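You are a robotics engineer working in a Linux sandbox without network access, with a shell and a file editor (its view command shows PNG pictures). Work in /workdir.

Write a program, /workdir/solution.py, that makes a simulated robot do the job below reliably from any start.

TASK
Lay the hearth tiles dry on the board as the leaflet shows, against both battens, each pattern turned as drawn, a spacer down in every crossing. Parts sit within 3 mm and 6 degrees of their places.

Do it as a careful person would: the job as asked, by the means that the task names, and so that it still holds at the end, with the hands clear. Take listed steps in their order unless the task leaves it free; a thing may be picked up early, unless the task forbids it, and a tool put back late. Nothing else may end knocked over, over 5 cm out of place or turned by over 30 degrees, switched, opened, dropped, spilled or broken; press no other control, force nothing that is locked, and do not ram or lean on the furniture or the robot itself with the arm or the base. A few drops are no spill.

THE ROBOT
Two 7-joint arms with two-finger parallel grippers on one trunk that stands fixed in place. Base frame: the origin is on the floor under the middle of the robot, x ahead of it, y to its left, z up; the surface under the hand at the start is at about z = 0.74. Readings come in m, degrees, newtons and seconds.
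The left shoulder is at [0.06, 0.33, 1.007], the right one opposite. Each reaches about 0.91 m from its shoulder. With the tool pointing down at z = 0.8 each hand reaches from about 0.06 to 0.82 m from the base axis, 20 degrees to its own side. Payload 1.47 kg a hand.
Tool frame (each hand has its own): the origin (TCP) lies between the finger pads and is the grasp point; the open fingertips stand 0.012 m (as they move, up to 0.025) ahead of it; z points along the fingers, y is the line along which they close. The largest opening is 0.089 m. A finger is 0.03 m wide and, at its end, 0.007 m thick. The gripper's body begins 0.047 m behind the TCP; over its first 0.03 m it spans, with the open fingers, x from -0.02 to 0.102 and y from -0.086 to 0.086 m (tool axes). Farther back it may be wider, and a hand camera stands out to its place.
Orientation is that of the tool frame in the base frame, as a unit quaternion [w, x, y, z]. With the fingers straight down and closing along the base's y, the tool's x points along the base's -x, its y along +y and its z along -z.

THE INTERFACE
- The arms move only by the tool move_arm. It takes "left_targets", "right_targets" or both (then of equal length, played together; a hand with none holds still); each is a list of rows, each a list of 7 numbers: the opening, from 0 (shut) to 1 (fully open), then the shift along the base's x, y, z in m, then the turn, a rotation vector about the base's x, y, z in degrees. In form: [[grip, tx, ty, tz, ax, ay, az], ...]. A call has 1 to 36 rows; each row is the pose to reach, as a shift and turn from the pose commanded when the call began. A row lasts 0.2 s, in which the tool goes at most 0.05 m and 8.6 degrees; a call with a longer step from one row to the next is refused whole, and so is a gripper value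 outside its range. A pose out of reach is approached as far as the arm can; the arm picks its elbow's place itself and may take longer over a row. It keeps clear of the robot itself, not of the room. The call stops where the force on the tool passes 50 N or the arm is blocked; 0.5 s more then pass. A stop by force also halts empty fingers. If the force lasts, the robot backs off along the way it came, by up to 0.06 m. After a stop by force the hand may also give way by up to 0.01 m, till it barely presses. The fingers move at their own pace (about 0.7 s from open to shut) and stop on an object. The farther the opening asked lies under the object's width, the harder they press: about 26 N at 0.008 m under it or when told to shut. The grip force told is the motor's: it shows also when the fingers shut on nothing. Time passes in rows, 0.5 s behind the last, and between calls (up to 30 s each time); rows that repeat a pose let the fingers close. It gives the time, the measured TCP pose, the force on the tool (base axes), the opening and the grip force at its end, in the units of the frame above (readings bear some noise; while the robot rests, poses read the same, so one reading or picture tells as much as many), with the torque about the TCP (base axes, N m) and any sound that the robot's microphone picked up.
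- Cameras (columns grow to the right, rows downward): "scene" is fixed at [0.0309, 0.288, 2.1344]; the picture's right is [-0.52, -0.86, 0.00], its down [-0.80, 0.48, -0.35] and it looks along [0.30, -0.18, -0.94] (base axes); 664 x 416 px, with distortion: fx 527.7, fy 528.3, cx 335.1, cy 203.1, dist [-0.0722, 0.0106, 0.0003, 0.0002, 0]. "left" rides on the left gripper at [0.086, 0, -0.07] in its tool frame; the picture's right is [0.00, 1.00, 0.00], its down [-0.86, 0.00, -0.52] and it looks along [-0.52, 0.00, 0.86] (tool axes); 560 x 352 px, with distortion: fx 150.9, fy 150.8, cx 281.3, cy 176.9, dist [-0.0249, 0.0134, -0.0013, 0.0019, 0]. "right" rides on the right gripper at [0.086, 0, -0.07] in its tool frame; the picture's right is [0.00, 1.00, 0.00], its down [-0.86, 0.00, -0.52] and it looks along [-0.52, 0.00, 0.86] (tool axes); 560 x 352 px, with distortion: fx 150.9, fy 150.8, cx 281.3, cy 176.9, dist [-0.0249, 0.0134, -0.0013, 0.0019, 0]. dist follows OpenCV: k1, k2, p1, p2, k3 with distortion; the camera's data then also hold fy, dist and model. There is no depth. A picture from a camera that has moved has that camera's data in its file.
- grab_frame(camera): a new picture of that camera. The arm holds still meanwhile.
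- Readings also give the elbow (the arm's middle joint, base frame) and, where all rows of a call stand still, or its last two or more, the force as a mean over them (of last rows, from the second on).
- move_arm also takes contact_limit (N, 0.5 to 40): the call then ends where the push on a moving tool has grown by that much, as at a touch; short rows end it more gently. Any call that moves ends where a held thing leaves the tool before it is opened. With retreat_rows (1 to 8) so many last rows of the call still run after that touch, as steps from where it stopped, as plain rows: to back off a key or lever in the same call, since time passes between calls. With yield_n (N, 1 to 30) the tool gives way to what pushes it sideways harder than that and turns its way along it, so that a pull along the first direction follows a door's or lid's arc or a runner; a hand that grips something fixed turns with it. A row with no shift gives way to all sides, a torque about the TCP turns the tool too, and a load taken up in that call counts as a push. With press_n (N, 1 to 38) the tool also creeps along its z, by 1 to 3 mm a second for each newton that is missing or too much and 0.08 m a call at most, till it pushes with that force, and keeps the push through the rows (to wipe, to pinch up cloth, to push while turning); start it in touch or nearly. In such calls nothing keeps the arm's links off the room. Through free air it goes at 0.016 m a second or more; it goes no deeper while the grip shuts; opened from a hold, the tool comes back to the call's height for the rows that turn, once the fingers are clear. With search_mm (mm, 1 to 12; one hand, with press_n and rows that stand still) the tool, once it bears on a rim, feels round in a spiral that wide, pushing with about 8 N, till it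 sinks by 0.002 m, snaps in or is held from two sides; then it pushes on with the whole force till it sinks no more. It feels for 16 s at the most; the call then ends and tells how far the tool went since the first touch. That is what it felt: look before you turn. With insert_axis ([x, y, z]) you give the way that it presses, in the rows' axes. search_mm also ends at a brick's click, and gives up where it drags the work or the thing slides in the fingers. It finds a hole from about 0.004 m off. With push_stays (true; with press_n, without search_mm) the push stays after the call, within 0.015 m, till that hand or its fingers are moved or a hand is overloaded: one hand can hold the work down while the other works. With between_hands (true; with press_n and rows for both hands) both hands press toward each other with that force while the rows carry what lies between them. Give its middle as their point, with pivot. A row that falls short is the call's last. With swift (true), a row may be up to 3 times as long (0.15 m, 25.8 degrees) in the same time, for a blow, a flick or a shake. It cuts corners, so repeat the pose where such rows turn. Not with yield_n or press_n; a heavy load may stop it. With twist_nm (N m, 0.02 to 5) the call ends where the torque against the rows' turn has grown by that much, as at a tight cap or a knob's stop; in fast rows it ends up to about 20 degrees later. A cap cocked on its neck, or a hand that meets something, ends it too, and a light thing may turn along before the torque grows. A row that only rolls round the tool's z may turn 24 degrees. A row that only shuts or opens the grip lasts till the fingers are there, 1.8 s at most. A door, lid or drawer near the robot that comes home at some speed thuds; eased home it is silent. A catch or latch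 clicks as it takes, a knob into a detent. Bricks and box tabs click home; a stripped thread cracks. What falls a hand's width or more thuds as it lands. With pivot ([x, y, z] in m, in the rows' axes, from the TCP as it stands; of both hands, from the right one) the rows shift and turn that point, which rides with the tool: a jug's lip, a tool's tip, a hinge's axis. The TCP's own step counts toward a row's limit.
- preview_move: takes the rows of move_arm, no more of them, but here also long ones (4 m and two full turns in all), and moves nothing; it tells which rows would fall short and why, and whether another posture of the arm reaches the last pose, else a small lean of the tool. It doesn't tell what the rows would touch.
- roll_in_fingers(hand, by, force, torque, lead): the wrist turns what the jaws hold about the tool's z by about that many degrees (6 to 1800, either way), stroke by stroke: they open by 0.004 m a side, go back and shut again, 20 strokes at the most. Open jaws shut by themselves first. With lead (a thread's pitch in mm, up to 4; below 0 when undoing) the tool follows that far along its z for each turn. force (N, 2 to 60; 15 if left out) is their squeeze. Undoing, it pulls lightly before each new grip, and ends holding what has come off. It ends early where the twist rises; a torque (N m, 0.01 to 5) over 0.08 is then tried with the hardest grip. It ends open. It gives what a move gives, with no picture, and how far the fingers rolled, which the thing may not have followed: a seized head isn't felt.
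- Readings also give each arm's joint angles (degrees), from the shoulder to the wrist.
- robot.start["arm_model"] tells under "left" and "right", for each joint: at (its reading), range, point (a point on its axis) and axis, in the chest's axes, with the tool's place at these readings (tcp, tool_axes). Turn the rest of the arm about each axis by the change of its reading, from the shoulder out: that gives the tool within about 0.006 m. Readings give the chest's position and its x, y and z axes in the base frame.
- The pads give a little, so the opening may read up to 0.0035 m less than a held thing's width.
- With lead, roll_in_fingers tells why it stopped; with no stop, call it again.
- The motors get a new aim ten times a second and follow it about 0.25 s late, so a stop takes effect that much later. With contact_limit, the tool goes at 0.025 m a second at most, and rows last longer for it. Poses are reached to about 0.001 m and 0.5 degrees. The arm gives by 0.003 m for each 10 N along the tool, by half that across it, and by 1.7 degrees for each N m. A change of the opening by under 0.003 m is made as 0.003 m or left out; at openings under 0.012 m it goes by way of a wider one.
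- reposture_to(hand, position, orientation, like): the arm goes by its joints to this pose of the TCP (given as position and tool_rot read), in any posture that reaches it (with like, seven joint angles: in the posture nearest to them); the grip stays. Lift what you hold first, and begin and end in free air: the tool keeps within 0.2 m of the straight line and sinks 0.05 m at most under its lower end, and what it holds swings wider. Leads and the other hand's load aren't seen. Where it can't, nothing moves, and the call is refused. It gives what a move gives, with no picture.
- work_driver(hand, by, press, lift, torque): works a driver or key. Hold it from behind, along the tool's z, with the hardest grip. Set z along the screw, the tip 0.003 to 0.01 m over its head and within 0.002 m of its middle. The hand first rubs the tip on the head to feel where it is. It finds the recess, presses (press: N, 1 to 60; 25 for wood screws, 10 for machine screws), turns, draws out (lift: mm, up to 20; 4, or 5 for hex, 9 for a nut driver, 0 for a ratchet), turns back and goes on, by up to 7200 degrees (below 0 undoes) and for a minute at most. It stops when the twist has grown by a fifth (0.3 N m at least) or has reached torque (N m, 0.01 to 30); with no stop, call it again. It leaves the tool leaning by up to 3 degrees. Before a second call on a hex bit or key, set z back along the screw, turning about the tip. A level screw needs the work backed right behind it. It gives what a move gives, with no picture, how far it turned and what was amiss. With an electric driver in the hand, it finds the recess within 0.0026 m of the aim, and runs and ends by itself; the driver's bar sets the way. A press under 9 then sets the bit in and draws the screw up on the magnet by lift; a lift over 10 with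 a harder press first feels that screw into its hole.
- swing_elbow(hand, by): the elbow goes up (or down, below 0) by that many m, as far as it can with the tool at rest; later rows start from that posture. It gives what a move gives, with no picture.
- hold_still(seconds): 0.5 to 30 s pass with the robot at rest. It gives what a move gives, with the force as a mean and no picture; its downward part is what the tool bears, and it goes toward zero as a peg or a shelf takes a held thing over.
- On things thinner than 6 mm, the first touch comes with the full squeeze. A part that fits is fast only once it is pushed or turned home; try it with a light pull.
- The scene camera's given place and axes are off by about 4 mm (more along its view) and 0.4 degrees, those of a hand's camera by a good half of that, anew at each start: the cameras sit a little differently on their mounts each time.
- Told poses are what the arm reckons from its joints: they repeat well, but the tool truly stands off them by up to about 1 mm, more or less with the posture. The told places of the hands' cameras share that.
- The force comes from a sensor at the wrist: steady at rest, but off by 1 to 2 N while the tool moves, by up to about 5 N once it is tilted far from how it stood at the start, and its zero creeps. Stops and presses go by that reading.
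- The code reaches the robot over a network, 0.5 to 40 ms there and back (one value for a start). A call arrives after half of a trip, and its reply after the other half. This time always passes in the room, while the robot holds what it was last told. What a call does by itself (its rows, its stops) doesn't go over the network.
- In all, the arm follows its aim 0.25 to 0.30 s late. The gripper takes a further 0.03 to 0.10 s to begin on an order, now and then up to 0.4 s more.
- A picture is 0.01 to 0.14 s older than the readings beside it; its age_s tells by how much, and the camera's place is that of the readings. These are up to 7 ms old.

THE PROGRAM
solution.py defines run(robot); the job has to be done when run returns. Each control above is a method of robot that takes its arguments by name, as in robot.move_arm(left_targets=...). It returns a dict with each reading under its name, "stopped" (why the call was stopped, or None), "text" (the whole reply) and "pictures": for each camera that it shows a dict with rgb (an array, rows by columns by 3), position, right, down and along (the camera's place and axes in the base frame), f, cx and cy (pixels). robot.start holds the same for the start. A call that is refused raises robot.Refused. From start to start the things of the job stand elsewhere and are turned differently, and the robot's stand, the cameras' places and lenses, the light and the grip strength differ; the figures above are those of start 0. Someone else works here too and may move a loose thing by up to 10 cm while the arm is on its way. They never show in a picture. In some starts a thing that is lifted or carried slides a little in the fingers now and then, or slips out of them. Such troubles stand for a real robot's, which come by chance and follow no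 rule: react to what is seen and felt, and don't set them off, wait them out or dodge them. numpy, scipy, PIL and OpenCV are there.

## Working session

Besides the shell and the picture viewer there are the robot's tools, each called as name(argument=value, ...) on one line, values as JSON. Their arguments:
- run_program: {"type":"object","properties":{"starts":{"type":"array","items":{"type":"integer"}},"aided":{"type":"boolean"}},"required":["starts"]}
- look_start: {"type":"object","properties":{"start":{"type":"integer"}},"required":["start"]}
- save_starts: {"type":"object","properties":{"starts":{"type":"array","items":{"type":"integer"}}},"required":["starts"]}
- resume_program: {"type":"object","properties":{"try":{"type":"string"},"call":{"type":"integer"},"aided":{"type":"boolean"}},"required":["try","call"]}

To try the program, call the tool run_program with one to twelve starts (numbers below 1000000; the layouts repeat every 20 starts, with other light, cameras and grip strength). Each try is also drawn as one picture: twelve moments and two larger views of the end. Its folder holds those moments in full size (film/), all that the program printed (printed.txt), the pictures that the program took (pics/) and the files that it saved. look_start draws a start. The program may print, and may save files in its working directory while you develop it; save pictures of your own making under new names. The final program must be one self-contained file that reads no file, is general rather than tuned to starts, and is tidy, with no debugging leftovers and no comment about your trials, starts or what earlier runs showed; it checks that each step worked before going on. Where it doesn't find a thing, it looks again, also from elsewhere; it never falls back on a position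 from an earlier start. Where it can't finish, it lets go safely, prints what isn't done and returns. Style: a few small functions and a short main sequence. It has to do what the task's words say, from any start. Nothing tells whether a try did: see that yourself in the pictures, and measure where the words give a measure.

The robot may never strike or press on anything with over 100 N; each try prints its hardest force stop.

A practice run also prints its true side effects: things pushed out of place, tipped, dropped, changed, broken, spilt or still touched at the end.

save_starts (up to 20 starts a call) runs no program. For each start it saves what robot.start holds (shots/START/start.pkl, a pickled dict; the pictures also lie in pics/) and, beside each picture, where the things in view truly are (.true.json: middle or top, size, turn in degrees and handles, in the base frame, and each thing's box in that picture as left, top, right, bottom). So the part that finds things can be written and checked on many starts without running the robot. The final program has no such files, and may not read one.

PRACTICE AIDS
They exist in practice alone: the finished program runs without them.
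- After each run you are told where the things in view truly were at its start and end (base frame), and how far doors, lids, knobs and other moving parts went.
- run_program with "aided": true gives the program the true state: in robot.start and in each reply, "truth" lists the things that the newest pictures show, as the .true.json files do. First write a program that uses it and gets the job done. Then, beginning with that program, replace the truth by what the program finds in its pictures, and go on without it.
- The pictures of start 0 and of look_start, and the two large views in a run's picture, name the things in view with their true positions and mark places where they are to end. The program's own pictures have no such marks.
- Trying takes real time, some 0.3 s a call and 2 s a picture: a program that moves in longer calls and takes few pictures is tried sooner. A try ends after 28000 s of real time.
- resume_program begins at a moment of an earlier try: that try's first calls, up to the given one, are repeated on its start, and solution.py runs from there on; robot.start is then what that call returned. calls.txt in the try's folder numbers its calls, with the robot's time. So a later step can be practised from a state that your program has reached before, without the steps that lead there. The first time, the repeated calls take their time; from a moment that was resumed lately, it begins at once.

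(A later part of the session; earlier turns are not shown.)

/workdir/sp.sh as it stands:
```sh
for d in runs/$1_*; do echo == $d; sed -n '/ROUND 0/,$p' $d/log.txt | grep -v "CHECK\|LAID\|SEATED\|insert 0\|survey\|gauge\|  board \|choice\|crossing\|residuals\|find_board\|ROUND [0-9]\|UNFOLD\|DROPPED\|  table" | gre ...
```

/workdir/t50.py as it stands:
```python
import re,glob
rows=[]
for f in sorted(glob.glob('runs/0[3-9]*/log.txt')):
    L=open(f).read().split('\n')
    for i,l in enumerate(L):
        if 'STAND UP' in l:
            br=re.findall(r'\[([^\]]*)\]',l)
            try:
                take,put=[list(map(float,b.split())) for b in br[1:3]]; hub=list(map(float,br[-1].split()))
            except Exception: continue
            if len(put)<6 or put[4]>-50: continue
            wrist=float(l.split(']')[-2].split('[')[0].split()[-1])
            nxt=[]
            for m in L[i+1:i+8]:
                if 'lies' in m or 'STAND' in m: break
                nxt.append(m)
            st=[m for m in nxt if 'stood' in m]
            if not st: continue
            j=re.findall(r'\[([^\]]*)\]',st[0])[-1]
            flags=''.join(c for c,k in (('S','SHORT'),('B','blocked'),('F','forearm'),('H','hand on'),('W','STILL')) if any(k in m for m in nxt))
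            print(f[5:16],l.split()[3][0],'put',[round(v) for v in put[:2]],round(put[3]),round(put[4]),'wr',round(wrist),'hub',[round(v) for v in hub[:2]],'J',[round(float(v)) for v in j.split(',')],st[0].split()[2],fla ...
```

run_program(starts=[85,87,88,94])

```text
start 85: the program ran to its end; ended at 1373 s after 683 calls; force stops 0; side effects: none; picture: runs/066_start85/film.png
truly, at the start (base frame, m): tile layout board middle [0.486, -0.124, 0.75], turned -89.0 degrees; black and red corner tile middle [0.501, 0.237, 0.745], turned -178.0 degrees; plain red tile middle [0.324, 0.033, 0.745], turned -2.0 degrees; plain red tile middle [0.385, -0.38, 0.745], turned 70.0 degrees; black and red corner tile middle [0.372, -0.3, 0.745], turned 2.0 degrees; beige star tile middle [0.567, -0.402, 0.745], turned 19.0 degrees; blue half rosette tile middle [0.59, 0.064, 0.745], turned 43.0 degrees; blue half rosette tile middle [0.47, -0.302, 0.745], turned -2.0 degrees; beige star tile middle [0.378, 0.193, 0.745], turned -63.0 degrees; black and red corner tile middle [0.478, 0.132, 0.745], turned 62.0 degrees; plain red tile middle [0.71, 0.124, 0.745], turned -1.0 degrees; plain red tile middle [0.474, -0.406, 0.745], turned 29.0 degrees; black and red corner tile middle [0.582, -0.315, 0.745], turned -97.0 degrees; green tile spacer middle [0.336, -0.062, 0.753], turned -99.0 degrees; green tile spacer middle [0.269, -0.125, 0.753], turned -116.0 degrees; green tile spacer middle [0.254, 0.037, 0.753], turned 5.0 degrees
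truly, at the end (base frame, m): tile layout board middle [0.486, -0.124, 0.75], turned -89.0 degrees; black and red corner tile middle [0.501, 0.237, 0.745], turned -178.0 degrees; plain red tile middle [0.551, -0.096, 0.758], turned 1.0 degrees; plain red tile middle [0.385, -0.38, 0.745], turned 70.0 degrees; black and red corner tile middle [0.553, -0.206, 0.758], turned -179.0 degrees; beige star tile middle [0.497, -0.208, 0.758], turned 91.0 degrees; blue half rosette tile middle [0.496, -0.151, 0.758], turned 91.0 degrees; blue half rosette tile middle [0.495, -0.097, 0.758], turned -89.0 degrees; beige star tile middle [0.495, -0.042, 0.758], turned -89.0 degrees; black and red corner tile middle [0.55, -0.041, 0.758], turned -89.0 degrees; plain red tile middle [0.71, 0.124, 0.745], turned -1.0 degrees; plain red tile middle [0.552, -0.151, 0.758], turned 91.0 degrees; black and red corner tile middle [0.582, -0.315, 0.745], turned -97.0 degrees; green tile spacer middle [0.482, -0.056, 0.777], turned -124.0 degrees; green tile spacer middle [0.269, -0.125, 0.753], turned -116.0 degrees; green tile spacer middle [0.254, 0.037, 0.753], turned 5.0 degrees

start 87: the program ran to its end; ended at 1614 s after 774 calls; force stops 0; side effects: none; picture: runs/066_start87/film.png
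truly, at the start (base frame, m): tile layout board middle [0.549, -0.113, 0.75], turned -91.0 degrees; black and red corner tile middle [0.525, 0.246, 0.745], turned 40.0 degrees; plain red tile middle [0.407, 0.085, 0.745], turned -13.0 degrees; plain red tile middle [0.468, -0.397, 0.745], turned -107.0 degrees; black and red corner tile middle [0.406, -0.315, 0.745], turned 0.0 degrees; beige star tile middle [0.635, -0.413, 0.745], turned -25.0 degrees; blue half rosette tile middle [0.636, 0.08, 0.745], turned 145.0 degrees; blue half rosette tile middle [0.505, -0.299, 0.745], turned 43.0 degrees; beige star tile middle [0.423, 0.183, 0.745], turned -40.0 degrees; black and red corner tile middle [0.556, 0.132, 0.745], turned -90.0 degrees; plain red tile middle [0.665, 0.234, 0.745], turned -18.0 degrees; plain red tile middle [0.55, -0.422, 0.745], turned 73.0 degrees; black and red corner tile middle [0.601, -0.3, 0.745], turned -63.0 degrees; green tile spacer middle [0.39, -0.054, 0.753], turned -112.0 degrees; green tile spacer middle [0.335, -0.004, 0.753], turned -70.0 degrees; green tile spacer middle [0.305, -0.078, 0.753], turned -93.0 degrees
truly, at the end (base frame, m): tile layout board middle [0.549, -0.113, 0.75], turned -91.0 degrees; black and red corner tile middle [0.525, 0.246, 0.745], turned 40.0 degrees; plain red tile middle [0.407, 0.085, 0.745], turned -13.0 degrees; plain red tile middle [0.615, -0.087, 0.758], turned -91.0 degrees; black and red corner tile middle [0.406, -0.315, 0.745], turned 0.0 degrees; beige star tile middle [0.558, -0.196, 0.758], turned -1.0 degrees; blue half rosette tile middle [0.558, -0.14, 0.758], turned 89.0 degrees; blue half rosette tile middle [0.56, -0.085, 0.758], turned -91.0 degrees; beige star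 tile middle [0.561, -0.031, 0.758], turned -91.0 degrees; black and red corner tile middle [0.616, -0.032, 0.758], turned -91.0 degrees; plain red tile middle [0.665, 0.234, 0.745], turned -18.0 degrees; plain red tile middle [0.615, -0.142, 0.758], turned 179.0 degrees; black and red corner tile middle [0.613, -0.197, 0.758], turned 179.0 degrees; green tile spacer middle [0.652, -0.316, 0.749], turned -169.0 degrees; green tile spacer middle [0.335, -0.004, 0.753], turned -70.0 degrees; green tile spacer middle [0.305, -0.078, 0.753], turned -93.0 degrees

start 88: the program ran to its end; ended at 1471 s after 695 calls; force stops 0; side effects: none; picture: runs/066_start88/film.png
truly, at the start (base frame, m): tile layout board middle [0.615, 0.09, 0.75], turned -90.0 degrees; black and red corner tile middle [0.587, 0.434, 0.745], turned -157.0 degrees; plain red tile middle [0.502, 0.267, 0.745], turned 174.0 degrees; plain red tile middle [0.505, -0.197, 0.745], turned 11.0 degrees; black and red corner tile middle [0.497, -0.096, 0.745], turned -5.0 degrees; beige star tile middle [0.687, -0.207, 0.745], turned -25.0 degrees; blue half rosette tile middle [0.726, 0.298, 0.745], turned -105.0 degrees; blue half rosette tile middle [0.596, -0.086, 0.745], turned -167.0 degrees; beige star tile middle [0.445, 0.446, 0.745], turned 163.0 degrees; black and red corner tile middle [0.606, 0.298, 0.745], turned -61.0 degrees; plain red tile middle [0.764, 0.46, 0.745], turned 76.0 degrees; plain red tile middle [0.584, -0.176, 0.745], turned -4.0 degrees; black and red corner tile middle [0.697, -0.094, 0.745], turned -7.0 degrees; green tile spacer middle [0.402, 0.271, 0.753], turned -67.0 degrees; green tile spacer middle [0.47, 0.129, 0.753], turned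 -81.0 degrees; green tile spacer middle [0.446, 0.228, 0.753], turned 87.0 degrees
truly, at the end (base frame, m): tile layout board middle [0.615, 0.09, 0.75], turned -90.0 degrees; black and red corner tile middle [0.587, 0.434, 0.745], turned -157.0 degrees; plain red tile middle [0.68, 0.115, 0.758], turned -180.0 degrees; plain red tile middle [0.505, -0.197, 0.745], turned 11.0 degrees; black and red corner tile middle [0.681, 0.006, 0.758], turned 180.0 degrees; beige star tile middle [0.626, 0.006, 0.758], turned 0.0 degrees; blue half rosette tile middle [0.625, 0.116, 0.758], turned -90.0 degrees; blue half rosette tile middle [0.626, 0.061, 0.758], turned 90.0 degrees; beige star tile middle [0.625, 0.171, 0.758], turned 90.0 degrees; black and red corner tile middle [0.681, 0.171, 0.758], turned -90.0 degrees; plain red tile middle [0.764, 0.46, 0.745], turned 76.0 degrees; plain red tile middle [0.681, 0.061, 0.758], turned 0.0 degrees; black and red corner tile middle [0.697, -0.094, 0.745], turned -7.0 degrees; green tile spacer middle [0.402, 0.271, 0.753], turned -67.0 degrees; green tile spacer middle [0.557, -0.118, 0.749], turned -171.0 degrees; green tile spacer middle [0.446, 0.228, 0.753], turned 87.0 degrees

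start 94: the program ran to its end; ended at 1501 s after 724 calls; force stops 0; side effects: none; picture: runs/066_start94/film.png
truly, at the start (base frame, m): tile layout board middle [0.565, -0.06, 0.75], turned -90.0 degrees; black and red corner tile middle [0.532, 0.265, 0.745], turned 95.0 degrees; plain red tile middle [0.453, 0.148, 0.745], turned 48.0 degrees; plain red tile middle [0.433, -0.354, 0.745], turned 3.0 degrees; black and red corner tile middle [0.446, -0.257, 0.745], turned -161.0 degrees; beige star tile middle [0.691, -0.347, 0.745], turned -23.0 degrees; blue half rosette tile middle [0.653, 0.131, 0.745], turned 30.0 degrees; blue half rosette tile middle [0.6, -0.239, 0.745], turned 93.0 degrees; beige star tile middle [0.447, 0.246, 0.745], turned -2.0 degrees; black and red corner tile middle [0.556, 0.13, 0.745], turned -66.0 degrees; plain red tile middle [0.616, 0.215, 0.745], turned -165.0 degrees; plain red tile middle [0.551, -0.362, 0.745], turned -11.0 degrees; black and red corner tile middle [0.692, -0.245, 0.745], turned 142.0 degrees; green tile spacer middle [0.396, 0.028, 0.753], turned 90.0 degrees; green tile spacer middle [0.376, 0.091, 0.753], turned -85.0 degrees; green tile spacer middle [0.391, -0.041, 0.753], turned -93.0 degrees
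truly, at the end (base frame, m): tile layout board middle [0.565, -0.06, 0.75], turned -90.0 degrees; black and red corner tile middle [0.532, 0.265, 0.745], turned 95.0 degrees; plain red tile middle [0.453, 0.148, 0.745], turned 48.0 degrees; plain red tile middle [0.631, -0.089, 0.758], turned 0.0 degrees; black and red corner tile middle [0.446, -0.257, 0.745], turned -161.0 degrees; beige star tile middle [0.577, -0.144, 0.758], turned 0.0 degrees; blue half rosette tile middle [0.576, -0.088, 0.758], turned 90.0 degrees; blue half rosette tile middle [0.576, -0.034, 0.758], turned -90.0 degrees; beige star tile middle [0.575, 0.022, 0.758], turned 0.0 degrees; black and red corner tile middle [0.631, 0.022, 0.758], turned -90.0 degrees; plain red tile middle [0.616, 0.215, 0.745], turned -165.0 degrees; plain red tile middle [0.631, -0.033, 0.758], turned 0.0 degrees; black and red corner tile middle [0.631, -0.145, 0.758], turned 180.0 degrees; green tile spacer middle [0.364, -0.169, 0.749], turned 62.0 degrees; green tile spacer middle [0.376, 0.09, 0.753], turned -85.0 degrees; green tile spacer middle [0.391, -0.041, 0.753], turned -93.0 degrees
```

```bash
cd /workdir; sh sp.sh 066; python t50.py | grep "^066" | awk '{print $2,$8,$NF}' | tr '\n' ';'
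```

```text
== runs/066_start85
[319] lies [(0.08, [428.0, -323.0, 748.0], 45, 105)] [319] STAND UP right 12 -70 4.20 10.33[324] stood 2.80 12.00
[359] lies [(0.06, [477.0, -324.0, 750.0], 32, 98)] [359] STAND UP right 12 -70 7.43 7.52[364] stood 3.90 12.50
[386] lies [(0.1, [490.0, -282.0, 748.0], 34, 111)] [386] STAND UP right 12 -70 4.20 11.61[392] stood 2.30 12.00
[416] lies [(0.1, [431.0, 55.0, 749.0], 362, 104)] [416] STAND UP right 28 0 15.67 16.63[422] stood -11.40 29.10
[431] lies [(0.08, [326.0, 33.0, 750.0], 301, 99)] [431] STAND UP right 12 -70 5.93 10.83[436] stood 5.40 12.00
[458] lies [(0.1, [391.0, 33.0, 748.0], 6, 110)] [458] STAND UP right 28 0 8.83 16.11[464] stood -12.20 22.10
[473] lies [(0.08, [325.0, 34.0, 749.0], 32, 108)] [473] STAND UP right 12 -70 4.20 13.21[480] stood 2.20 12.00
[502] lies [(0.07, [353.0, -57.0, 749.0], 46, 101)] [502] STAND UP right 28 0 5.97 19.19[509] stood -12.00 20.80
[518] lies [(0.09, [330.0, 26.0, 749.0], 78, 98)] [518] STAND UP right 12 -70 7.60 9.90[524] stood 1.10 17.30
[565] lies [(0.12, [364.0, -261.0, 752.0], 256, 178)] [565] STAND UP right 28 -55 6.52 18.57[571] stood -13.06 21.60
[580] lies [(0.11, [471.0, -312.0, 748.0], 189, 102)] [580] STAND UP right 12 -70 4.20 9.43[585] stood 3.50 12.00
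[640] lies [(0.1, [386.0, 50.0, 749.0], 247, 105)] [640] STAND UP right 12 -70 4.20 13.28[645] stood 3.40 12.00
[677] ALL ROUNDS
== runs/066_start87
[348] lies [(0.06, [390.0, 43.0, 750.0], 60, 97)] [348] STAND UP left 28 0 4.51 20.17[355] stood -10.60 29.00
[364] lies [(0.1, [422.0, 184.0, 750.0], 118, 96)] [364] STAND UP right 12 -70 10.45 16.30[370] STOP stopped in row 8 (right hand): the held thing left the tool; the commanded pose is now the measured
[370] TROUBLE a part slipped from the right hand
[382] lies [(0.1, [438.0, 192.0, 752.0], 120, 181)] [382] STAND UP left 28 -55 26.10 19.58[390] stood -13.46 20.80
[399] lies [(0.08, [560.0, 141.0, 749.0], 21, 107)] [399] STAND UP right 12 -70 4.20 21.17[408] stood 1.00 12.90
[437] lies [(0.14, [350.0, -60.0, 748.0], 259, 112)] [437] STAND UP left 28 0 10.81 19.78[446] stood -12.10 22.80
[455] lies [(0.07, [422.0, 184.0, 749.0], 44, 107)] [455] STAND UP right 12 -70 4.20 17.64[463] stood 1.10 11.90
[486] lies [(0.17, [421.0, -27.0, 754.0], 99, 68)] [486] STAND UP right 12 -70 3.48 10.77[491] stood -1.50 12.50
[514] lies [(0.14, [493.0, -151.0, 761.0], 256, 111)] [514] STAND UP right 28 0 14.72 21.31[520] stood -11.80 22.10
[529] lies [(0.09, [468.0, -395.0, 749.0], 311, 107)] [529] STAND UP right 12 -70 4.20 17.07[536] stood 2.20 11.60
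[598] lies [(0.1, [551.0, 158.0, 749.0], -116, 105)] [598] STAND UP right 12 -70 4.20 16.91[604] STOP stopped in row 10 (right hand): the held thing left the tool; the commanded pose is now the measure
[604] TROUBLE a part slipped from the right hand
[610] lies [(0.08, [514.0, -162.0, 762.0], 160, 107)] [610] STAND UP right 28 0 10.54 23.19[615] stood -11.20 30.70
[624] lies [(0.08, [474.0, -390.0, 749.0], 200, 108)] [624] STAND UP right 12 -70 4.20 11.44[629] stood 3.10 11.90
[658] lies [(0.08, [494.0, -70.0, 762.0], -1, 99)] [658] STAND UP right 12 -70 4.37 10.66[663] stood 1.50 11.90
[704] lies [(0.12, [366.0, -79.0, 749.0], 232, 109)] [704] STAND UP right 12 -70 4.20 12.76[711] stood 3.20 11.90
[767] ALL ROUNDS
== runs/066_start88
[397] lies [(0.1, [485.0, -120.0, 749.0], 15, 110)] [397] STAND UP right 12 -70 4.20 12.74[407] stood 2.70 12.00
[456] lies [(0.08, [498.0, -132.0, 749.0], 120, 111)] [456] STAND UP right 12 -70 4.20 12.72[463] stood 1.10 12.00
[487] lies [(0.07, [479.0, -119.0, 749.0], -29, 107)] [487] STAND UP right 12 -70 4.20 12.10[496] stood 4.10 12.00
[526] lies [(0.07, [570.0, 75.0, 762.0], 25, 110)] [526] STAND UP left 28 0 14.27 20.86[531] stood -11.20 31.30
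[540] lies [(0.08, [443.0, 445.0, 749.0], 41, 110)] [540] STAND UP left 12 -70 4.20 12.89[545] stood 1.40 12.00
[567] lies [(0.12, [466.0, -97.0, 750.0], 269, 103)] [567] STAND UP right 28 0 5.42 20.76[574] stood -10.40 22.90
[583] lies [(0.09, [585.0, -177.0, 749.0], 297, 104)] [583] STAND UP right 28 0 16.62 24.45[589] stood -10.90 23.10
[598] lies [(0.09, [582.0, -179.0, 749.0], 96, 107)] [598] STAND UP right 12 -70 4.20 11.46[603] stood 2.40 12.00
[627] lies [(0.09, [651.0, 272.0, 749.0], 112, 108)] [627] STAND UP left 12 -70 4.20 15.46[632] stood 1.50 12.00
[667] lies [(0.13, [574.0, 127.0, 762.0], 279, 109)] [667] STAND UP left 12 -70 4.21 14.29[673] stood 2.60 12.00
[689] ALL ROUNDS
== runs/066_start94
[354] lies [(0.08, [619.0, -313.0, 749.0], 26, 109)] [354] STAND UP right 12 -70 4.20 12.06[359] stood 1.70 12.10
[381] lies [(0.06, [548.0, -270.0, 749.0], 93, 106)] [381] STAND UP right 12 -70 4.20 11.64[386] stood 2.40 12.10
[428] SOUND ['heard: thud']
[442] lies [(0.09, [395.0, -141.0, 749.0], 115, 109)] [442] STAND UP right 12 -70 4.20 13.43[449] stood 2.10 12.90
[473] lies [(0.13, [385.0, 116.0, 747.0], 40, 108)] [473] STAND UP left 28 0 5.13 22.83[482] stood -12.40 23.00
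[491] lies [(0.08, [399.0, 25.0, 749.0], -23, 108)] [491] STAND UP left 12 -70 4.20 12.46[496] stood 3.10 12.10
[525] lies [(0.14, [500.0, 157.0, 748.0], 238, 117)] [525] STAND UP left 28 0 7.28 23.62[532] stood -12.70 30.00
[541] lies [(0.13, [445.0, 247.0, 749.0], 307, 104)] [541] STAND UP left 12 -70 4.20 11.53[546] stood 2.80 12.10
[586] lies [(0.07, [533.0, 28.0, 761.0], 39, 107)] [586] STAND UP left 12 -70 -14.23 50.31[591] TROUBLE the fingers met something beside the spacer part
[598] lies [(0.07, [532.0, 28.0, 762.0], 47, 105)] [598] STAND UP right 12 -70 -14.27 51.21[603] TROUBLE the fingers met something beside the spacer part
[610] lies [(0.07, [533.0, 28.0, 762.0], 41, 109)] [610] STAND UP left 28 0 -4.05 56.65[617] stood -9.50 31.20
[626] lies [(0.08, [396.0, 25.0, 749.0], 102, 110)] [626] STAND UP left 12 -70 4.20 13.03[631] stood 1.50 12.10
[681] lies [(0.11, [601.0, 82.0, 750.0], 82, 107)] [681] STAND UP left 28 0 0.44 36.66[688] stood -10.10 27.30
[697] lies [(0.08, [394.0, 22.0, 749.0], 60, 108)] [697] STAND UP left 12 -70 4.20 12.73[702] stood 2.20 12.10
[718] ALL ROUNDS
r wr 2.80;r wr 3.90;r wr 2.30;r wr 5.40;r wr 2.20;r wr 1.10;r wr -13.06;r wr 3.50;r wr 3.40;l wr -13.46;r wr 1.00;r wr 1.10;r wr -1.50;r wr 2.20;r wr 3.10;r wr 1.50;r wr 3.20;r wr 2.70;r wr 1.10;r wr 4.10;l wr 1.40;r wr 2.40;l wr 1.50;l wr 2.60;r wr 1.70;r wr 2.40;r wr 2.10;l wr 3.10;l wr 2.80;l wr 1.50;l wr 2.20;
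```

```bash
cd /workdir && ls && ls src && wc -l src/*.py && cat final.py && cat lint.py
```

```text
__pycache__
build.sh
cal.pkl
ed.py
final.py
final_v6.py
final_v7.py
geo.py
lg.sh
lint.py
mkbench.py
mkres.py
mos.py
pics
plib.py
probe1.py
probe2.py
probe3.py
probe4.py
probe5.py
runs
shots
solution.py
sp.sh
src
src_v1
src_v2
src_v3
src_v4
src_v5
src_v6
src_v7
start0
t1.py
t10.py
t11.py
t12.py
t13.py
t14.py
t15.py
t16.py
t17.py
t18.py
t19.py
t2.py
t20.py
t21.py
t22.py
t23.py
t24.py
t25.py
t26.py
t27.py
t28.py
t29.py
t3.py
t30.pkl
t30.py
t31.py
t32.py
t33.pkl
t33.py
t34.py
t35.py
t36.py
t37.py
t38.py
t39.py
t4.py
t40.py
t41.py
t42.py
t5.py
t50.py
t6.py
t7.py
t8.py
t9.py
tv1.py
tv2.py
tv3.py
tv4.py
tv5.py
tv6.py
tv7.py
tv8.py
tv9.py
view
vw.py
a_head.py
b_vision.py
c_hand.py
d_job.py
e_steps.py
hand0.py
x_bench.py
x_cal.py
x_drag.py
x_drop.py
x_drop2.py
x_hard.py
x_reach.py
x_res2.py
x_resume.py
x_search.py
x_spin.py
x_survey.py
z_debug.py
   117 src/a_head.py
   404 src/b_vision.py
   184 src/c_hand.py
   296 src/d_job.py
   644 src/e_steps.py
    38 src/hand0.py
    55 src/x_bench.py
    22 src/x_cal.py
    38 src/x_drag.py
    25 src/x_drop.py
    25 src/x_drop2.py
    22 src/x_hard.py
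    20 src/x_reach.py
    22 src/x_res2.py
    18 src/x_resume.py
    26 src/x_search.py
    21 src/x_spin.py
     5 src/x_survey.py
    72 src/z_debug.py
  2054 total
"""Concatenate the sources without the debugging lines."""
import re
out=[]
for f in 'a_head b_vision c_hand d_job e_steps'.split():
    for l in open(f'src/{f}.py').read().split('\n')[:-1]:
        s=l.strip()
        if re.match(r'(log\(|record\(|MISFIT|debug_|if .*: log\(|for view in views: record)',s): continue
        out.append(l)
s='\n'.join(out)+'\n'
assert not re.search(r'\blog\(\'|record\(|MISFIT|debug|true_error|true_near',s)
open('solution.py','w').write(s)
import ast,re,sys
src=open('solution.py').read(); t=ast.parse(src)
names=[n.id for n in ast.walk(t) if isinstance(n,ast.Name) and isinstance(n.ctx,ast.Load)]+[n.attr for n in ast.walk(t) if isinstance(n,ast.Attribute) and isinstance(n.ctx,ast.Load)]
for n in ast.walk(t):
    if isinstance(n,(ast.FunctionDef,ast.ClassDef)) and n.name not in names and not n.name.startswith('__') and n.name!='run': print('unused def',n.name)
    if isinstance(n,(ast.Import,ast.ImportFrom)):
        for a in n.names:
            if (a.asname or a.name) not in names: print('unused import',a.name)
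    if isinstance(n,ast.Attribute) and isinstance(n.ctx,ast.Store) and n.attr not in names: print('unused attr',n.attr)
    if isinstance(n,ast.FunctionDef):
        loads={m.id for m in ast.walk(n) if isinstance(m,ast.Name) and isinstance(m.ctx,ast.Load)}
        for m in ast.walk(n):
            if isinstance(m,ast.Name) and isinstance(m.ctx,ast.Store) and m.id not in loads and m.id!='_': print('unused local',n.name,m.id)
            if isinstance(m,ast.arg) and m.arg not in loads and m.arg!='self': print('unused arg',n.name,m.arg)
        if n.end_lineno-n.lineno>28: print('long',n.name,n.end_lineno-n.lineno)
for n in t.body:
    if isinstance(n,ast.Assign):
        for m in ast.walk(n):
            if isinstance(m,ast.Name) and isinstance(m.ctx,ast.Store) and m.id not in names: print('unused const',m.id)
for i,l in enumerate(src.split('\n')):
    if len(l)>120: print('wide',i+1)
if re.search(r'\n\n\n\n',src): print('blank lines')
```

```bash
cd /workdir && rm -rf src_v8 && cp -r src src_v8 && python final.py && python lint.py && cp solution.py final_v8.py && wc solution.py && sed -n 1,420p solution.py
```

```text
 1605  9962 77975 solution.py
"""Lay the hearth tiles, spacers and border strips on the layout board.

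Lengths are in mm and angles in degrees. A pose is (x, y, yaw). The board's frame has its
origin in the inner corner of the battens, x along the long batten and y toward it.
"""
from collections import Counter, namedtuple
from contextlib import suppress

import cv2
import numpy as np
from scipy import ndimage, optimize
from scipy.spatial import ConvexHull
from scipy.spatial.transform import Rotation

TABLE, SLAB, BATTEN = 740.0, 752.0, 760.0
BOARD_MIDDLE, BOARD_HALF = np.array([108.0, -92.0]), np.array([130.0, 116.0])
# The table, the slab and the two battens, each as its pose, half sizes and top.
GROUND_BLOCKS = [((0, 0, 0), (2000, 2000), TABLE), ((108, -92, 0), BOARD_HALF, SLAB),
                 ((108, 12, 0), (130, 12), BATTEN), ((-11, -92, 0), (11, 116), BATTEN)]
JOINT = 3.2

# shade is the weight of brightness in matching a kind; worst and stray are the misfits that still
# count as one, flat on the table and anywhere else.
Kind = namedtuple('Kind', 'half height symmetry shade worst stray')
KINDS = {
    'corner': Kind((26, 26), 11, 360, 0.2, 0.2, 0.8),
    'red': Kind((26, 26), 11, 90, 0.2, 0.15, 0.95),
    'star': Kind((26, 26), 11, 90, 0.5, 0.4, 0.8),
    'blue': Kind((26, 26), 11, 360, 0.2, 0.15, 0.8),
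    'strip': Kind((53.5, 9), 14, 180, 0.1, 0.2, 1.1),
    'spacer': Kind((11, 11), 26, 90, 0.5, 0.25, 0.4),
}
KNOB = (6, 6)
SEAT = SLAB + 2.4  # the foot of a spacer whose disc rests on the tiles

# base is the height of the middle of a part's underside, tilt a rotation vector about x and y.
Part = namedtuple('Part', 'kind pose base tilt', defaults=[TABLE, (0.0, 0.0)])

# Log colour ratios (red/green, green/blue) and log brightness, less those of the table's wood.
RED, BLACK, BLUE = (0.52, 0.0, -0.3), (-0.14, -0.28, -0.85), (-0.49, -0.62, -0.2)
BEIGE, GREEN, DARK_GREEN = (-0.055, 0.0, 0.4), (-0.83, 0.45, -0.1), (-0.83, 0.45, -0.75)
WOOD, PINE = (0.0, 0.0, 0.0), (0.065, 0.105)
GREY, SHADOW = (-0.15, -0.2, -0.6), (-0.1, -0.15, -1.2)  # the slab in a part's shade, and a joint
WOOD_OVER_WHITE = (0.145, 0.245, -0.5)  # the table's wood against the gripper's white body


class Trouble(Exception):
    """A step did not work as planned."""


class Blocked(Trouble):
    """A hand did not get where it was sent."""


# ---------------------------------------------------------------- geometry

def heading(angle):
    return np.array([np.cos(np.radians(angle)), np.sin(np.radians(angle))])


def wrap(angle, period=360):
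    return (angle + period / 2) % period - period / 2


def turned(points, angle):
    c, s = heading(angle)
    return np.asarray(points, float) @ np.array([[c, s], [-s, c]])


def to_world(pose, points):
    return turned(points, pose[2]) + pose[:2]


def to_local(pose, points):
    return turned(np.asarray(points, float) - pose[:2], -pose[2])


def compose(frame, pose):
    return np.r_[to_world(frame, pose[:2]), frame[2] + pose[2]]


def relative(frame, pose):
    return np.r_[to_local(frame, pose[:2]), wrap(pose[2] - frame[2])]


def at_height(points, z):
    return np.concatenate([points, np.broadcast_to(z, points.shape[:-1])[..., None]], -1)


def mesh(xs, ys):
    return np.stack(np.meshgrid(xs, ys, indexing='ij'), -1).astype(float)


def tilting(tilt):
    return cv2.Rodrigues(np.radians([*tilt, 0.0]))[0]


def on_part(part, points, z):
    """Points of a part's own frame, that high over its underside, in the base frame."""
    return at_height(turned(points, part.pose[2]), z) @ tilting(part.tilt).T + (*part.pose[:2], part.base)


def outside(half, points):
    """How far points lie outside a centred rectangle; below 0 within."""
    over = abs(points) - half
    return np.linalg.norm(np.maximum(over, 0), axis=-1) + np.minimum(over.max(-1), 0)


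def resting(kind, pose, blocks):
    """The part at that pose as it comes to rest on blocks, each given as its pose, half sizes and top."""
    grid = mesh(*(np.linspace(-half, half, int(half)) for half in KINDS[kind].half)).reshape(-1, 2)
    points = to_world(pose, grid)
    ground = np.max([(abs(to_local(at, points)) < np.subtract(half, 1)).all(1) * top for at, half, top in blocks], 0)
    facets = ConvexHull(np.r_[at_height(points - pose[:2], ground), np.zeros((1, 3))]).equations
    x, y, z, offset = min(facets[facets[:, 2] > 0.05], key=lambda facet: -facet[3] / facet[2])
    slope = np.degrees(np.arctan2(np.hypot(x, y), z)).round(1)
    return Part(kind, pose, -offset / z, slope * heading(np.degrees(np.arctan2(x, -y))))

# ---------------------------------------------------------------- pictures

class View:
    """A hand camera's picture; mount is the camera's shift and turn from its told place."""

    def __init__(self, picture, mount, rise=0.0):
        self.picture, self.rise = picture, rise
        self.rgb = picture['rgb'].astype('f4')
        self.focal = np.array([picture['f'], picture.get('fy', picture['f'])])
        self.centre = np.array([picture['cx'], picture['cy']])
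        logs = np.log(cv2.GaussianBlur(self.rgb, (0, 0), 0.6) + 6)
        tones = np.dstack([-np.diff(logs), logs.mean(2)])
        wood = np.median(tones[305:345, 200:360], (0, 1)) + WOOD_OVER_WHITE
        alike = np.linalg.norm((tones - wood)[..., :2], axis=-1) < 0.1
        self.tones = tones - (np.median(tones[alike], 0) if alike.any() else wood.astype('f4'))
        self.remount(mount)

    def remount(self, mount):
        told = np.array([self.picture[name] for name in ('right', 'down', 'along')], float)
        self.eye = 1000 * np.array(self.picture['position']) - (0, 0, self.rise) + mount[:3] @ told
        self.axes = Rotation.from_rotvec(mount[3:], degrees=True).as_matrix() @ told

    def pixels(self, points):
        """Where points show, and whether they do so clear of the gripper."""
        ray = (points - self.eye) @ self.axes.T
        x, y = np.moveaxis(ray[..., :2] / np.maximum(ray[..., 2:], 1), -1, 0)
        k1, k2, p1, p2, k3 = self.picture['dist']
        r2 = np.minimum(x * x + y * y, 6)
        bulge = 1 + r2 * (k1 + r2 * (k2 + r2 * k3))
        bent = np.stack([x * bulge + 2 * p1 * x * y + p2 * (r2 + 2 * x * x),
                         y * bulge + 2 * p2 * x * y + p1 * (r2 + 2 * y * y)], -1) * self.focal
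        uv, size = bent + self.centre, np.array(self.rgb.shape[1::-1])
        clear = bent[..., 1] < 9 + 0.8 * np.maximum(0, abs(bent[..., 0]) - 85)
        return uv.clip(0, size), clear & ((uv > 1) & (uv < size - 2)).all(-1) & (r2 < 6)

    def sample(self, image, points):
        uv, seen = self.pixels(points)
        return cv2.remap(image, uv.astype('f4'), None, cv2.INTER_LINEAR), seen

    def on_plane(self, uv, z):
        """The points at height z that these pixels show."""
        flat = cv2.undistortPointsIter(((uv - self.centre) / self.focal)[:, None], np.eye(3),
                                       np.array(self.picture['dist'], float), None, None,
                                       (cv2.TERM_CRITERIA_COUNT, 20, 0))[:, 0]
        ray = at_height(flat, 1.0) @ self.axes
        return self.eye[:2] + ray[:, :2] * ((z - self.eye[2]) / ray[:, 2])[:, None]


class Plan:
    """What some views show at height z, as seen from straight above."""

    def __init__(self, views, low, high, z, step=2.0):
        self.step = step
        self.xy = mesh(np.arange(low[0], high[0], step), np.arange(low[1], high[1], step))
        points = at_height(self.xy, z)
        total, weights = 0, 0
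        for view in views:
            tones, seen = view.sample(view.tones, points)
            weight = seen * (200 / np.linalg.norm(points - view.eye, axis=-1)) ** 12
            total, weights = total + tones * weight[..., None], weights + weight
        self.seen = weights > 0
        self.tones = (total / np.maximum(weights, 1e-30)[..., None]).astype('f4')

    def misfit(self, tones, mask, shade):
        """For each place, 1 less its correlation with a drawing; shade weighs the brightness."""
        def correlate(image, kernel):
            return cv2.filter2D(image, -1, kernel.astype('f4'), borderType=cv2.BORDER_CONSTANT)
        scale = np.array([1, 1, shade], 'f4')
        image, tones = self.tones * scale, tones * scale * mask[..., None]
        tones[mask, 2] -= tones[mask, 2].mean()
        power = correlate((image ** 2).sum(2), mask) - correlate(image[..., 2], mask) ** 2 / mask.sum()
        shared = sum(correlate(image[..., i], tones[..., i]) for i in range(3))
        own = (tones ** 2).sum()
        return 1 - shared / np.sqrt(own * np.maximum(power, 0.4 * own))

    def matches(self, draw, radius, yaws, shade, worst):
        """(misfit, pose) of the places where draw(points) fits, best first."""
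        span = np.arange(-(radius // self.step), radius // self.step + 1) * self.step
        misfits = np.array([self.misfit(*draw(turned(mesh(span, span), -yaw)), shade) for yaw in yaws])
        best = misfits.min(0)
        peaks = (best == ndimage.minimum_filter(best, 9)) & (best < worst)
        found = [(best[i, j], np.r_[self.xy[i, j], yaws[misfits[:, i, j].argmin()]])
                 for i, j in np.argwhere(peaks)]
        return sorted(found, key=lambda match: match[0])


def draw_part(kind, points, ground=WOOD):
    """A part's tones over its ground's at points of its own frame, and the mask of it with a rim."""
    x, y = np.moveaxis(points, -1, 0)
    radius, ring = np.hypot(x, y), np.hypot(x - 26, y)
    ray = abs(wrap(np.degrees(np.arctan2(y, x)), 45))
    layers = {
        'corner': [(True, RED), (y > x, BLACK), (abs(y - x) < 2.8, BEIGE)],
        'red': [(True, RED)],
        'star': [(True, BEIGE), (radius < 22 / (1 + ray / 15.6), BLACK)],
        'blue': [(True, BLUE), (ring < 23, BEIGE), (ring < 13.5, RED), (ring < 5.5, BEIGE)],
        'strip': [(True, BLACK)],
        'spacer': [(True, DARK_GREEN), (outside(KNOB, points) <= 0, GREEN)],
    }[kind]
    gap = radius - 10.5 if kind == 'spacer' else outside(KINDS[kind].half, points)
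    tones = np.zeros(x.shape + (3,))
    for region, tone in layers:
        tones[region & (gap <= 0)] = np.subtract(tone, ground)
    return tones, gap < (7 if ground == WOOD else 2.5)


def detail(tones, step, grain=0.6):
    """The lines and edges in tones that are sampled at that step, without the broad shading."""
    tones = tones.astype('f4')
    return cv2.GaussianBlur(tones, (0, 0), grain / step) - cv2.GaussianBlur(tones, (0, 0), (grain + 2.9) / step)


def draw_detail(kind, points, step, grain=0.6, joints=()):
    """The detail of a part and its mask; joints are the headings of its sides that have a dark joint."""
    tones, mask = draw_part(kind, points, GREY)
    for side in joints:
        tones[points @ heading(side) > KINDS[kind].half[side // 90 % 2]] = np.subtract(SHADOW, GREY)
    return detail(tones, step, grain), mask


def detail_matches(plan, kind, yaws, grain=0.6, joints=()):
    """(misfit, pose) of the places where a plan shows the detail of a part, best first."""
    plan.tones = detail(plan.tones, plan.step, grain)
    return plan.matches(lambda points: draw_detail(kind, points, plan.step, grain, joints),
                        np.hypot(*KINDS[kind].half) + 8, yaws, 1, 0.8)


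def draw_crossing(points, step):
    """The detail of the dark joints between four tiles, and its mask."""
    across, along = abs(points).min(-1), abs(points).max(-1)
    joints = ((JOINT / 2 - across) / step + 0.5).clip(0, 1)
    return detail(joints[..., None] * (0, 0, -1), step), (across < 5) & (along < 22)


def foreign(tones):
    """Whether tones are neither the table's wood nor the battens' pine."""
    chroma = tones[..., :2]
    return (np.linalg.norm(chroma, axis=-1) > 0.14) & (np.linalg.norm(chroma - PINE, axis=-1) > 0.14)


def board_marks(tones):
    """Tones reduced to what shows the board, bare or tiled: the battens' pine, and all that is no wood."""
    pine = (tones[..., :2] @ PINE / np.dot(PINE, PINE)).clip(0, 1) * ~foreign(tones)
    return np.dstack([0.4 * pine, 0 * pine, foreign(tones)]).astype('f4')


def draw_board(points):
    """The board's marks at points about its middle, and the mask of it with a rim of table."""
    gap = outside(BOARD_HALF, points)
    x, y = np.moveaxis(points + BOARD_MIDDLE, -1, 0)
    slab = (gap <= 0) & (x > 0) & (y < 0)
    return np.dstack([0.4 * (gap <= 0) * ~slab, 0 * gap, slab]), gap < 14


def face_misfit(views, kind, step, grain):
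    """A function that tells how badly the views show the lines and colours of a part's upper face, 0 at best."""
    grid = mesh(*(np.arange(-half - 9, half + 9.1, step) for half in KINDS[kind].half))
    lines, mask = draw_detail(kind, grid, step, grain)
    lines, inner = lines[mask], outside(KINDS[kind].half, grid) < -2.5
    colours, own = draw_part(kind, grid)[0][inner], (lines ** 2).sum()
    keenness = (4, 4, 0.7) if kind == 'strip' else (1, 1, 0.5)  # only its tint tells a strip from a shadow

    def misfit(part):
        points, likeness, discord = on_part(part, grid, KINDS[kind].height), [], []
        for view in views:
            tones, seen = view.sample(view.tones, points)
            shown = detail(tones, step, grain)[mask] * seen[mask, None]
            likeness.append((shown * lines).sum() / np.sqrt(own * max((shown ** 2).sum(), 0.4 * own)))
            off = np.linalg.norm((cv2.blur(tones, (3, 3))[inner] - colours) * keenness, axis=1)
            discord.append(np.interp(off, (0.25, 0.5), (0, 1)).mean())
        return 1 - np.mean(likeness) + min(discord)  # glare spoils the colours in some views
    return misfit


def best_near(misfit, changed, size, stride):
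    """The best fitting changed(by), with by of that size sought from 0 on in steps of stride at first."""
    options = {'initial_simplex': stride * np.eye(size + 1, size, -1), 'xatol': 0.1, 'fatol': 1e-3, 'maxfev': 60 * size}
    best = optimize.minimize(lambda by: misfit(changed(by)), np.zeros(size), method='Nelder-Mead', options=options)
    return changed(best.x)


def face_lies(views, kind, middle, blocks):
    """(misfit, part) for the parts of a kind that rest on the blocks near middle; the last view is from above."""
    def moved(part, by):
        return resting(kind, part.pose + by * (1, 1, 60 / shape.half[0]), blocks)

    coarse, fine = face_misfit(views, kind, 1.5, 1.5), face_misfit(views, kind, 0.8, 0.6)
    shape, hints, lies = KINDS[kind], [], []
    for base in (TABLE, SLAB, SLAB + 11):
        plan = Plan(views[-1:], middle - 140, middle + 140, base + shape.height, 1.5)
        matches = detail_matches(plan, kind, np.arange(0, shape.symmetry, 3 if kind == 'strip' else 5), 1.5)
        hints += [resting(kind, pose, blocks) for _, pose in matches if np.linalg.norm(pose[:2] - middle) < 90]
    hints.sort(key=coarse)
    while hints and len(lies) < 5:
        part = min((moved(hints[0], np.array([x, y, 0])) for x in range(-6, 7, 3) for y in range(-6, 7, 3)), key=coarse)
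        for misfit, stride in ((coarse, 2), (fine, 0.8)):
            part = best_near(misfit, lambda by: moved(part, by), 3, stride)
        lies.append((fine(part), part))
        hints = [hint for hint in hints[1:] if np.linalg.norm(hint.pose[:2] - part.pose[:2]) > 6]
    return sorted(lies, key=lambda lie: lie[0])


def lying(kind, middle, yaw, tilt):
    """The part that has its middle at that point."""
    foot = middle - tilting(tilt)[:, 2] * KINDS[kind].height / 2
    return Part(kind, np.r_[foot[:2], yaw], foot[2], tilt)


def middle_of(part):
    return on_part(part, np.zeros(2), KINDS[part.kind].height / 2)


def spacer_pieces():
    """The corners of a spacer's knob, disc and two blades."""
    square, ring = mesh((-1, 1), (-1, 1)).reshape(-1, 2), 11 * heading(np.arange(0, 360, 22.5)).T
    return [np.r_[at_height(outline, low), at_height(outline, high)] for outline, low, high in (
        (square * KNOB, 11, 26), (ring, 8.6, 11), (square * (11, 1), 0, 8.6), (square * (1, 11), 0, 8.6))]


def silhouette(view, spacers, corner, size):
    """Where these spacers show in a part of a view that is enlarged threefold."""
    canvas = np.zeros(size[::-1], 'u1')
    for part in spacers:
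        for piece in SPACER_PIECES:
            uv = view.pixels(on_part(part, piece[:, :2], piece[:, 2]))[0]
            cv2.fillConvexPoly(canvas, cv2.convexHull((16 * (3 * (uv - corner) + 1)).astype('i4')), 1, shift=4)
    return canvas


def greenness(view, known):
    """How green a view's pixels are, from 0 to 1; 0.5 where a known spacer hides what lies behind."""
    green = ((view.tones[..., 1] - view.tones[..., 0] - 0.3) / 0.5).clip(0, 1)
    hidden = cv2.dilate(silhouette(view, known, 0, 3 * np.array(green.shape[::-1]))[1::3, 1::3], np.ones((5, 5)))
    return np.where(hidden & (green > 0), 0.5, green).astype('f4'), hidden


def spacer_lies(views, middle, known):
    """(misfit, part) for a spacer near middle that is none of the known ones, however it lies."""
    greens = [greenness(view, known) for view in views]
    flat = mesh(*(np.arange(value - 90, value + 90, 2) for value in middle))
    grid = np.concatenate([at_height(flat, z) for z in np.arange(TABLE + 4, TABLE + 44, 2)])
    shared = sum(np.multiply(*view.sample(green * (1 - 0.5 * hidden), grid))
                 for view, (green, hidden) in zip(views, greens))
    shared = ndimage.gaussian_filter(shared.reshape(-1, *flat.shape[:2]) ** 2, 2.5)
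    centre, windows = grid.reshape(-1, 3)[shared.argmax()], []
    for view, (green, hidden) in zip(views, greens):
        corner = (view.pixels(centre)[0].astype(int) - 25).clip(0, np.array(green.shape[::-1]) - 50)
        window = np.s_[corner[1]:corner[1] + 50, corner[0]:corner[0] + 50]
        windows.append((view, corner, *(cv2.resize(image[window], None, fx=3, fy=3) for image in (green, 1 - hidden))))

    def misfit(part):
        likeness = 0
        for view, corner, green, free in windows:
            shape = silhouette(view, [part], corner, (150, 150))
            likeness += 2 * (shape * green * free).sum() / ((shape * free).sum() + (green * free).sum() + 300)
        return 1 - likeness / len(windows)

    def improved(part, stride):
        return best_near(misfit, lambda by: lying('spacer', middle_of(part) + by[:3], part.pose[2] + 7 * by[5],
                                                  part.tilt + 7 * by[3:5]), 6, stride)

    lies = [lying('spacer', centre, yaw, (tilt, 0.0)) for yaw, tilt in ((0, 0.0), (30, 0.0), (60, 0.0), (0, 179.0))]
    lies += [lying('spacer', centre, way, 108 * heading(way)) for way in range(0, 360, 30)]
    lies = [improved(improved(part, 3), 1.5) for part in sorted(lies, key=misfit)[:6]]
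    return sorted(((misfit(part), part) for part in lies), key=lambda lie: lie[0])


SPACER_PIECES = spacer_pieces()


# ---------------------------------------------------------------- edges

Trace = namedtuple('Trace', 'outline uv weights seen')


def edge(start, end, z, pitch):
    """Rows (x, y, z, normal x, normal y) along an edge; the normal points to its right."""
    start, end = np.array(start, float), np.array(end, float)
    length = np.linalg.norm(end - start)
    count = max(1, round(length / pitch))
    points = start + np.outer((np.arange(count) + 0.5) / count, end - start)
    return np.c_[at_height(points, z), np.tile(turned((end - start) / length, -90), (count, 1))]


def box_outline(half, pose, base, top, eye):
    """A box's outline as seen from eye: the foot of a side that faces it, else that side's top."""
    rows = []
    for quarter in range(4):
        out, across = half[quarter % 2], half[1 - quarter % 2]
        ends = turned([(out, 1 - across), (out, across - 1)], 90 * quarter)
        facing = to_local(pose, eye[:2]) @ heading(90 * quarter) > out
        rows.append(edge(*ends, base if facing else top, min(across / 1.5, 7)))
    return np.vstack(rows)


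def board_outline():
    (left, near), (right, far) = BOARD_MIDDLE - BOARD_HALF, BOARD_MIDDLE + BOARD_HALF
    return np.vstack([edge((3, near), (right - 3, near), SLAB, 8),
                      edge((right, near + 3), (right, -3), SLAB, 8),
                      edge((right - 3, far), (left + 3, far), BATTEN, 8),
                      edge((left, far - 3), (left, near + 3), BATTEN, 8)])
```

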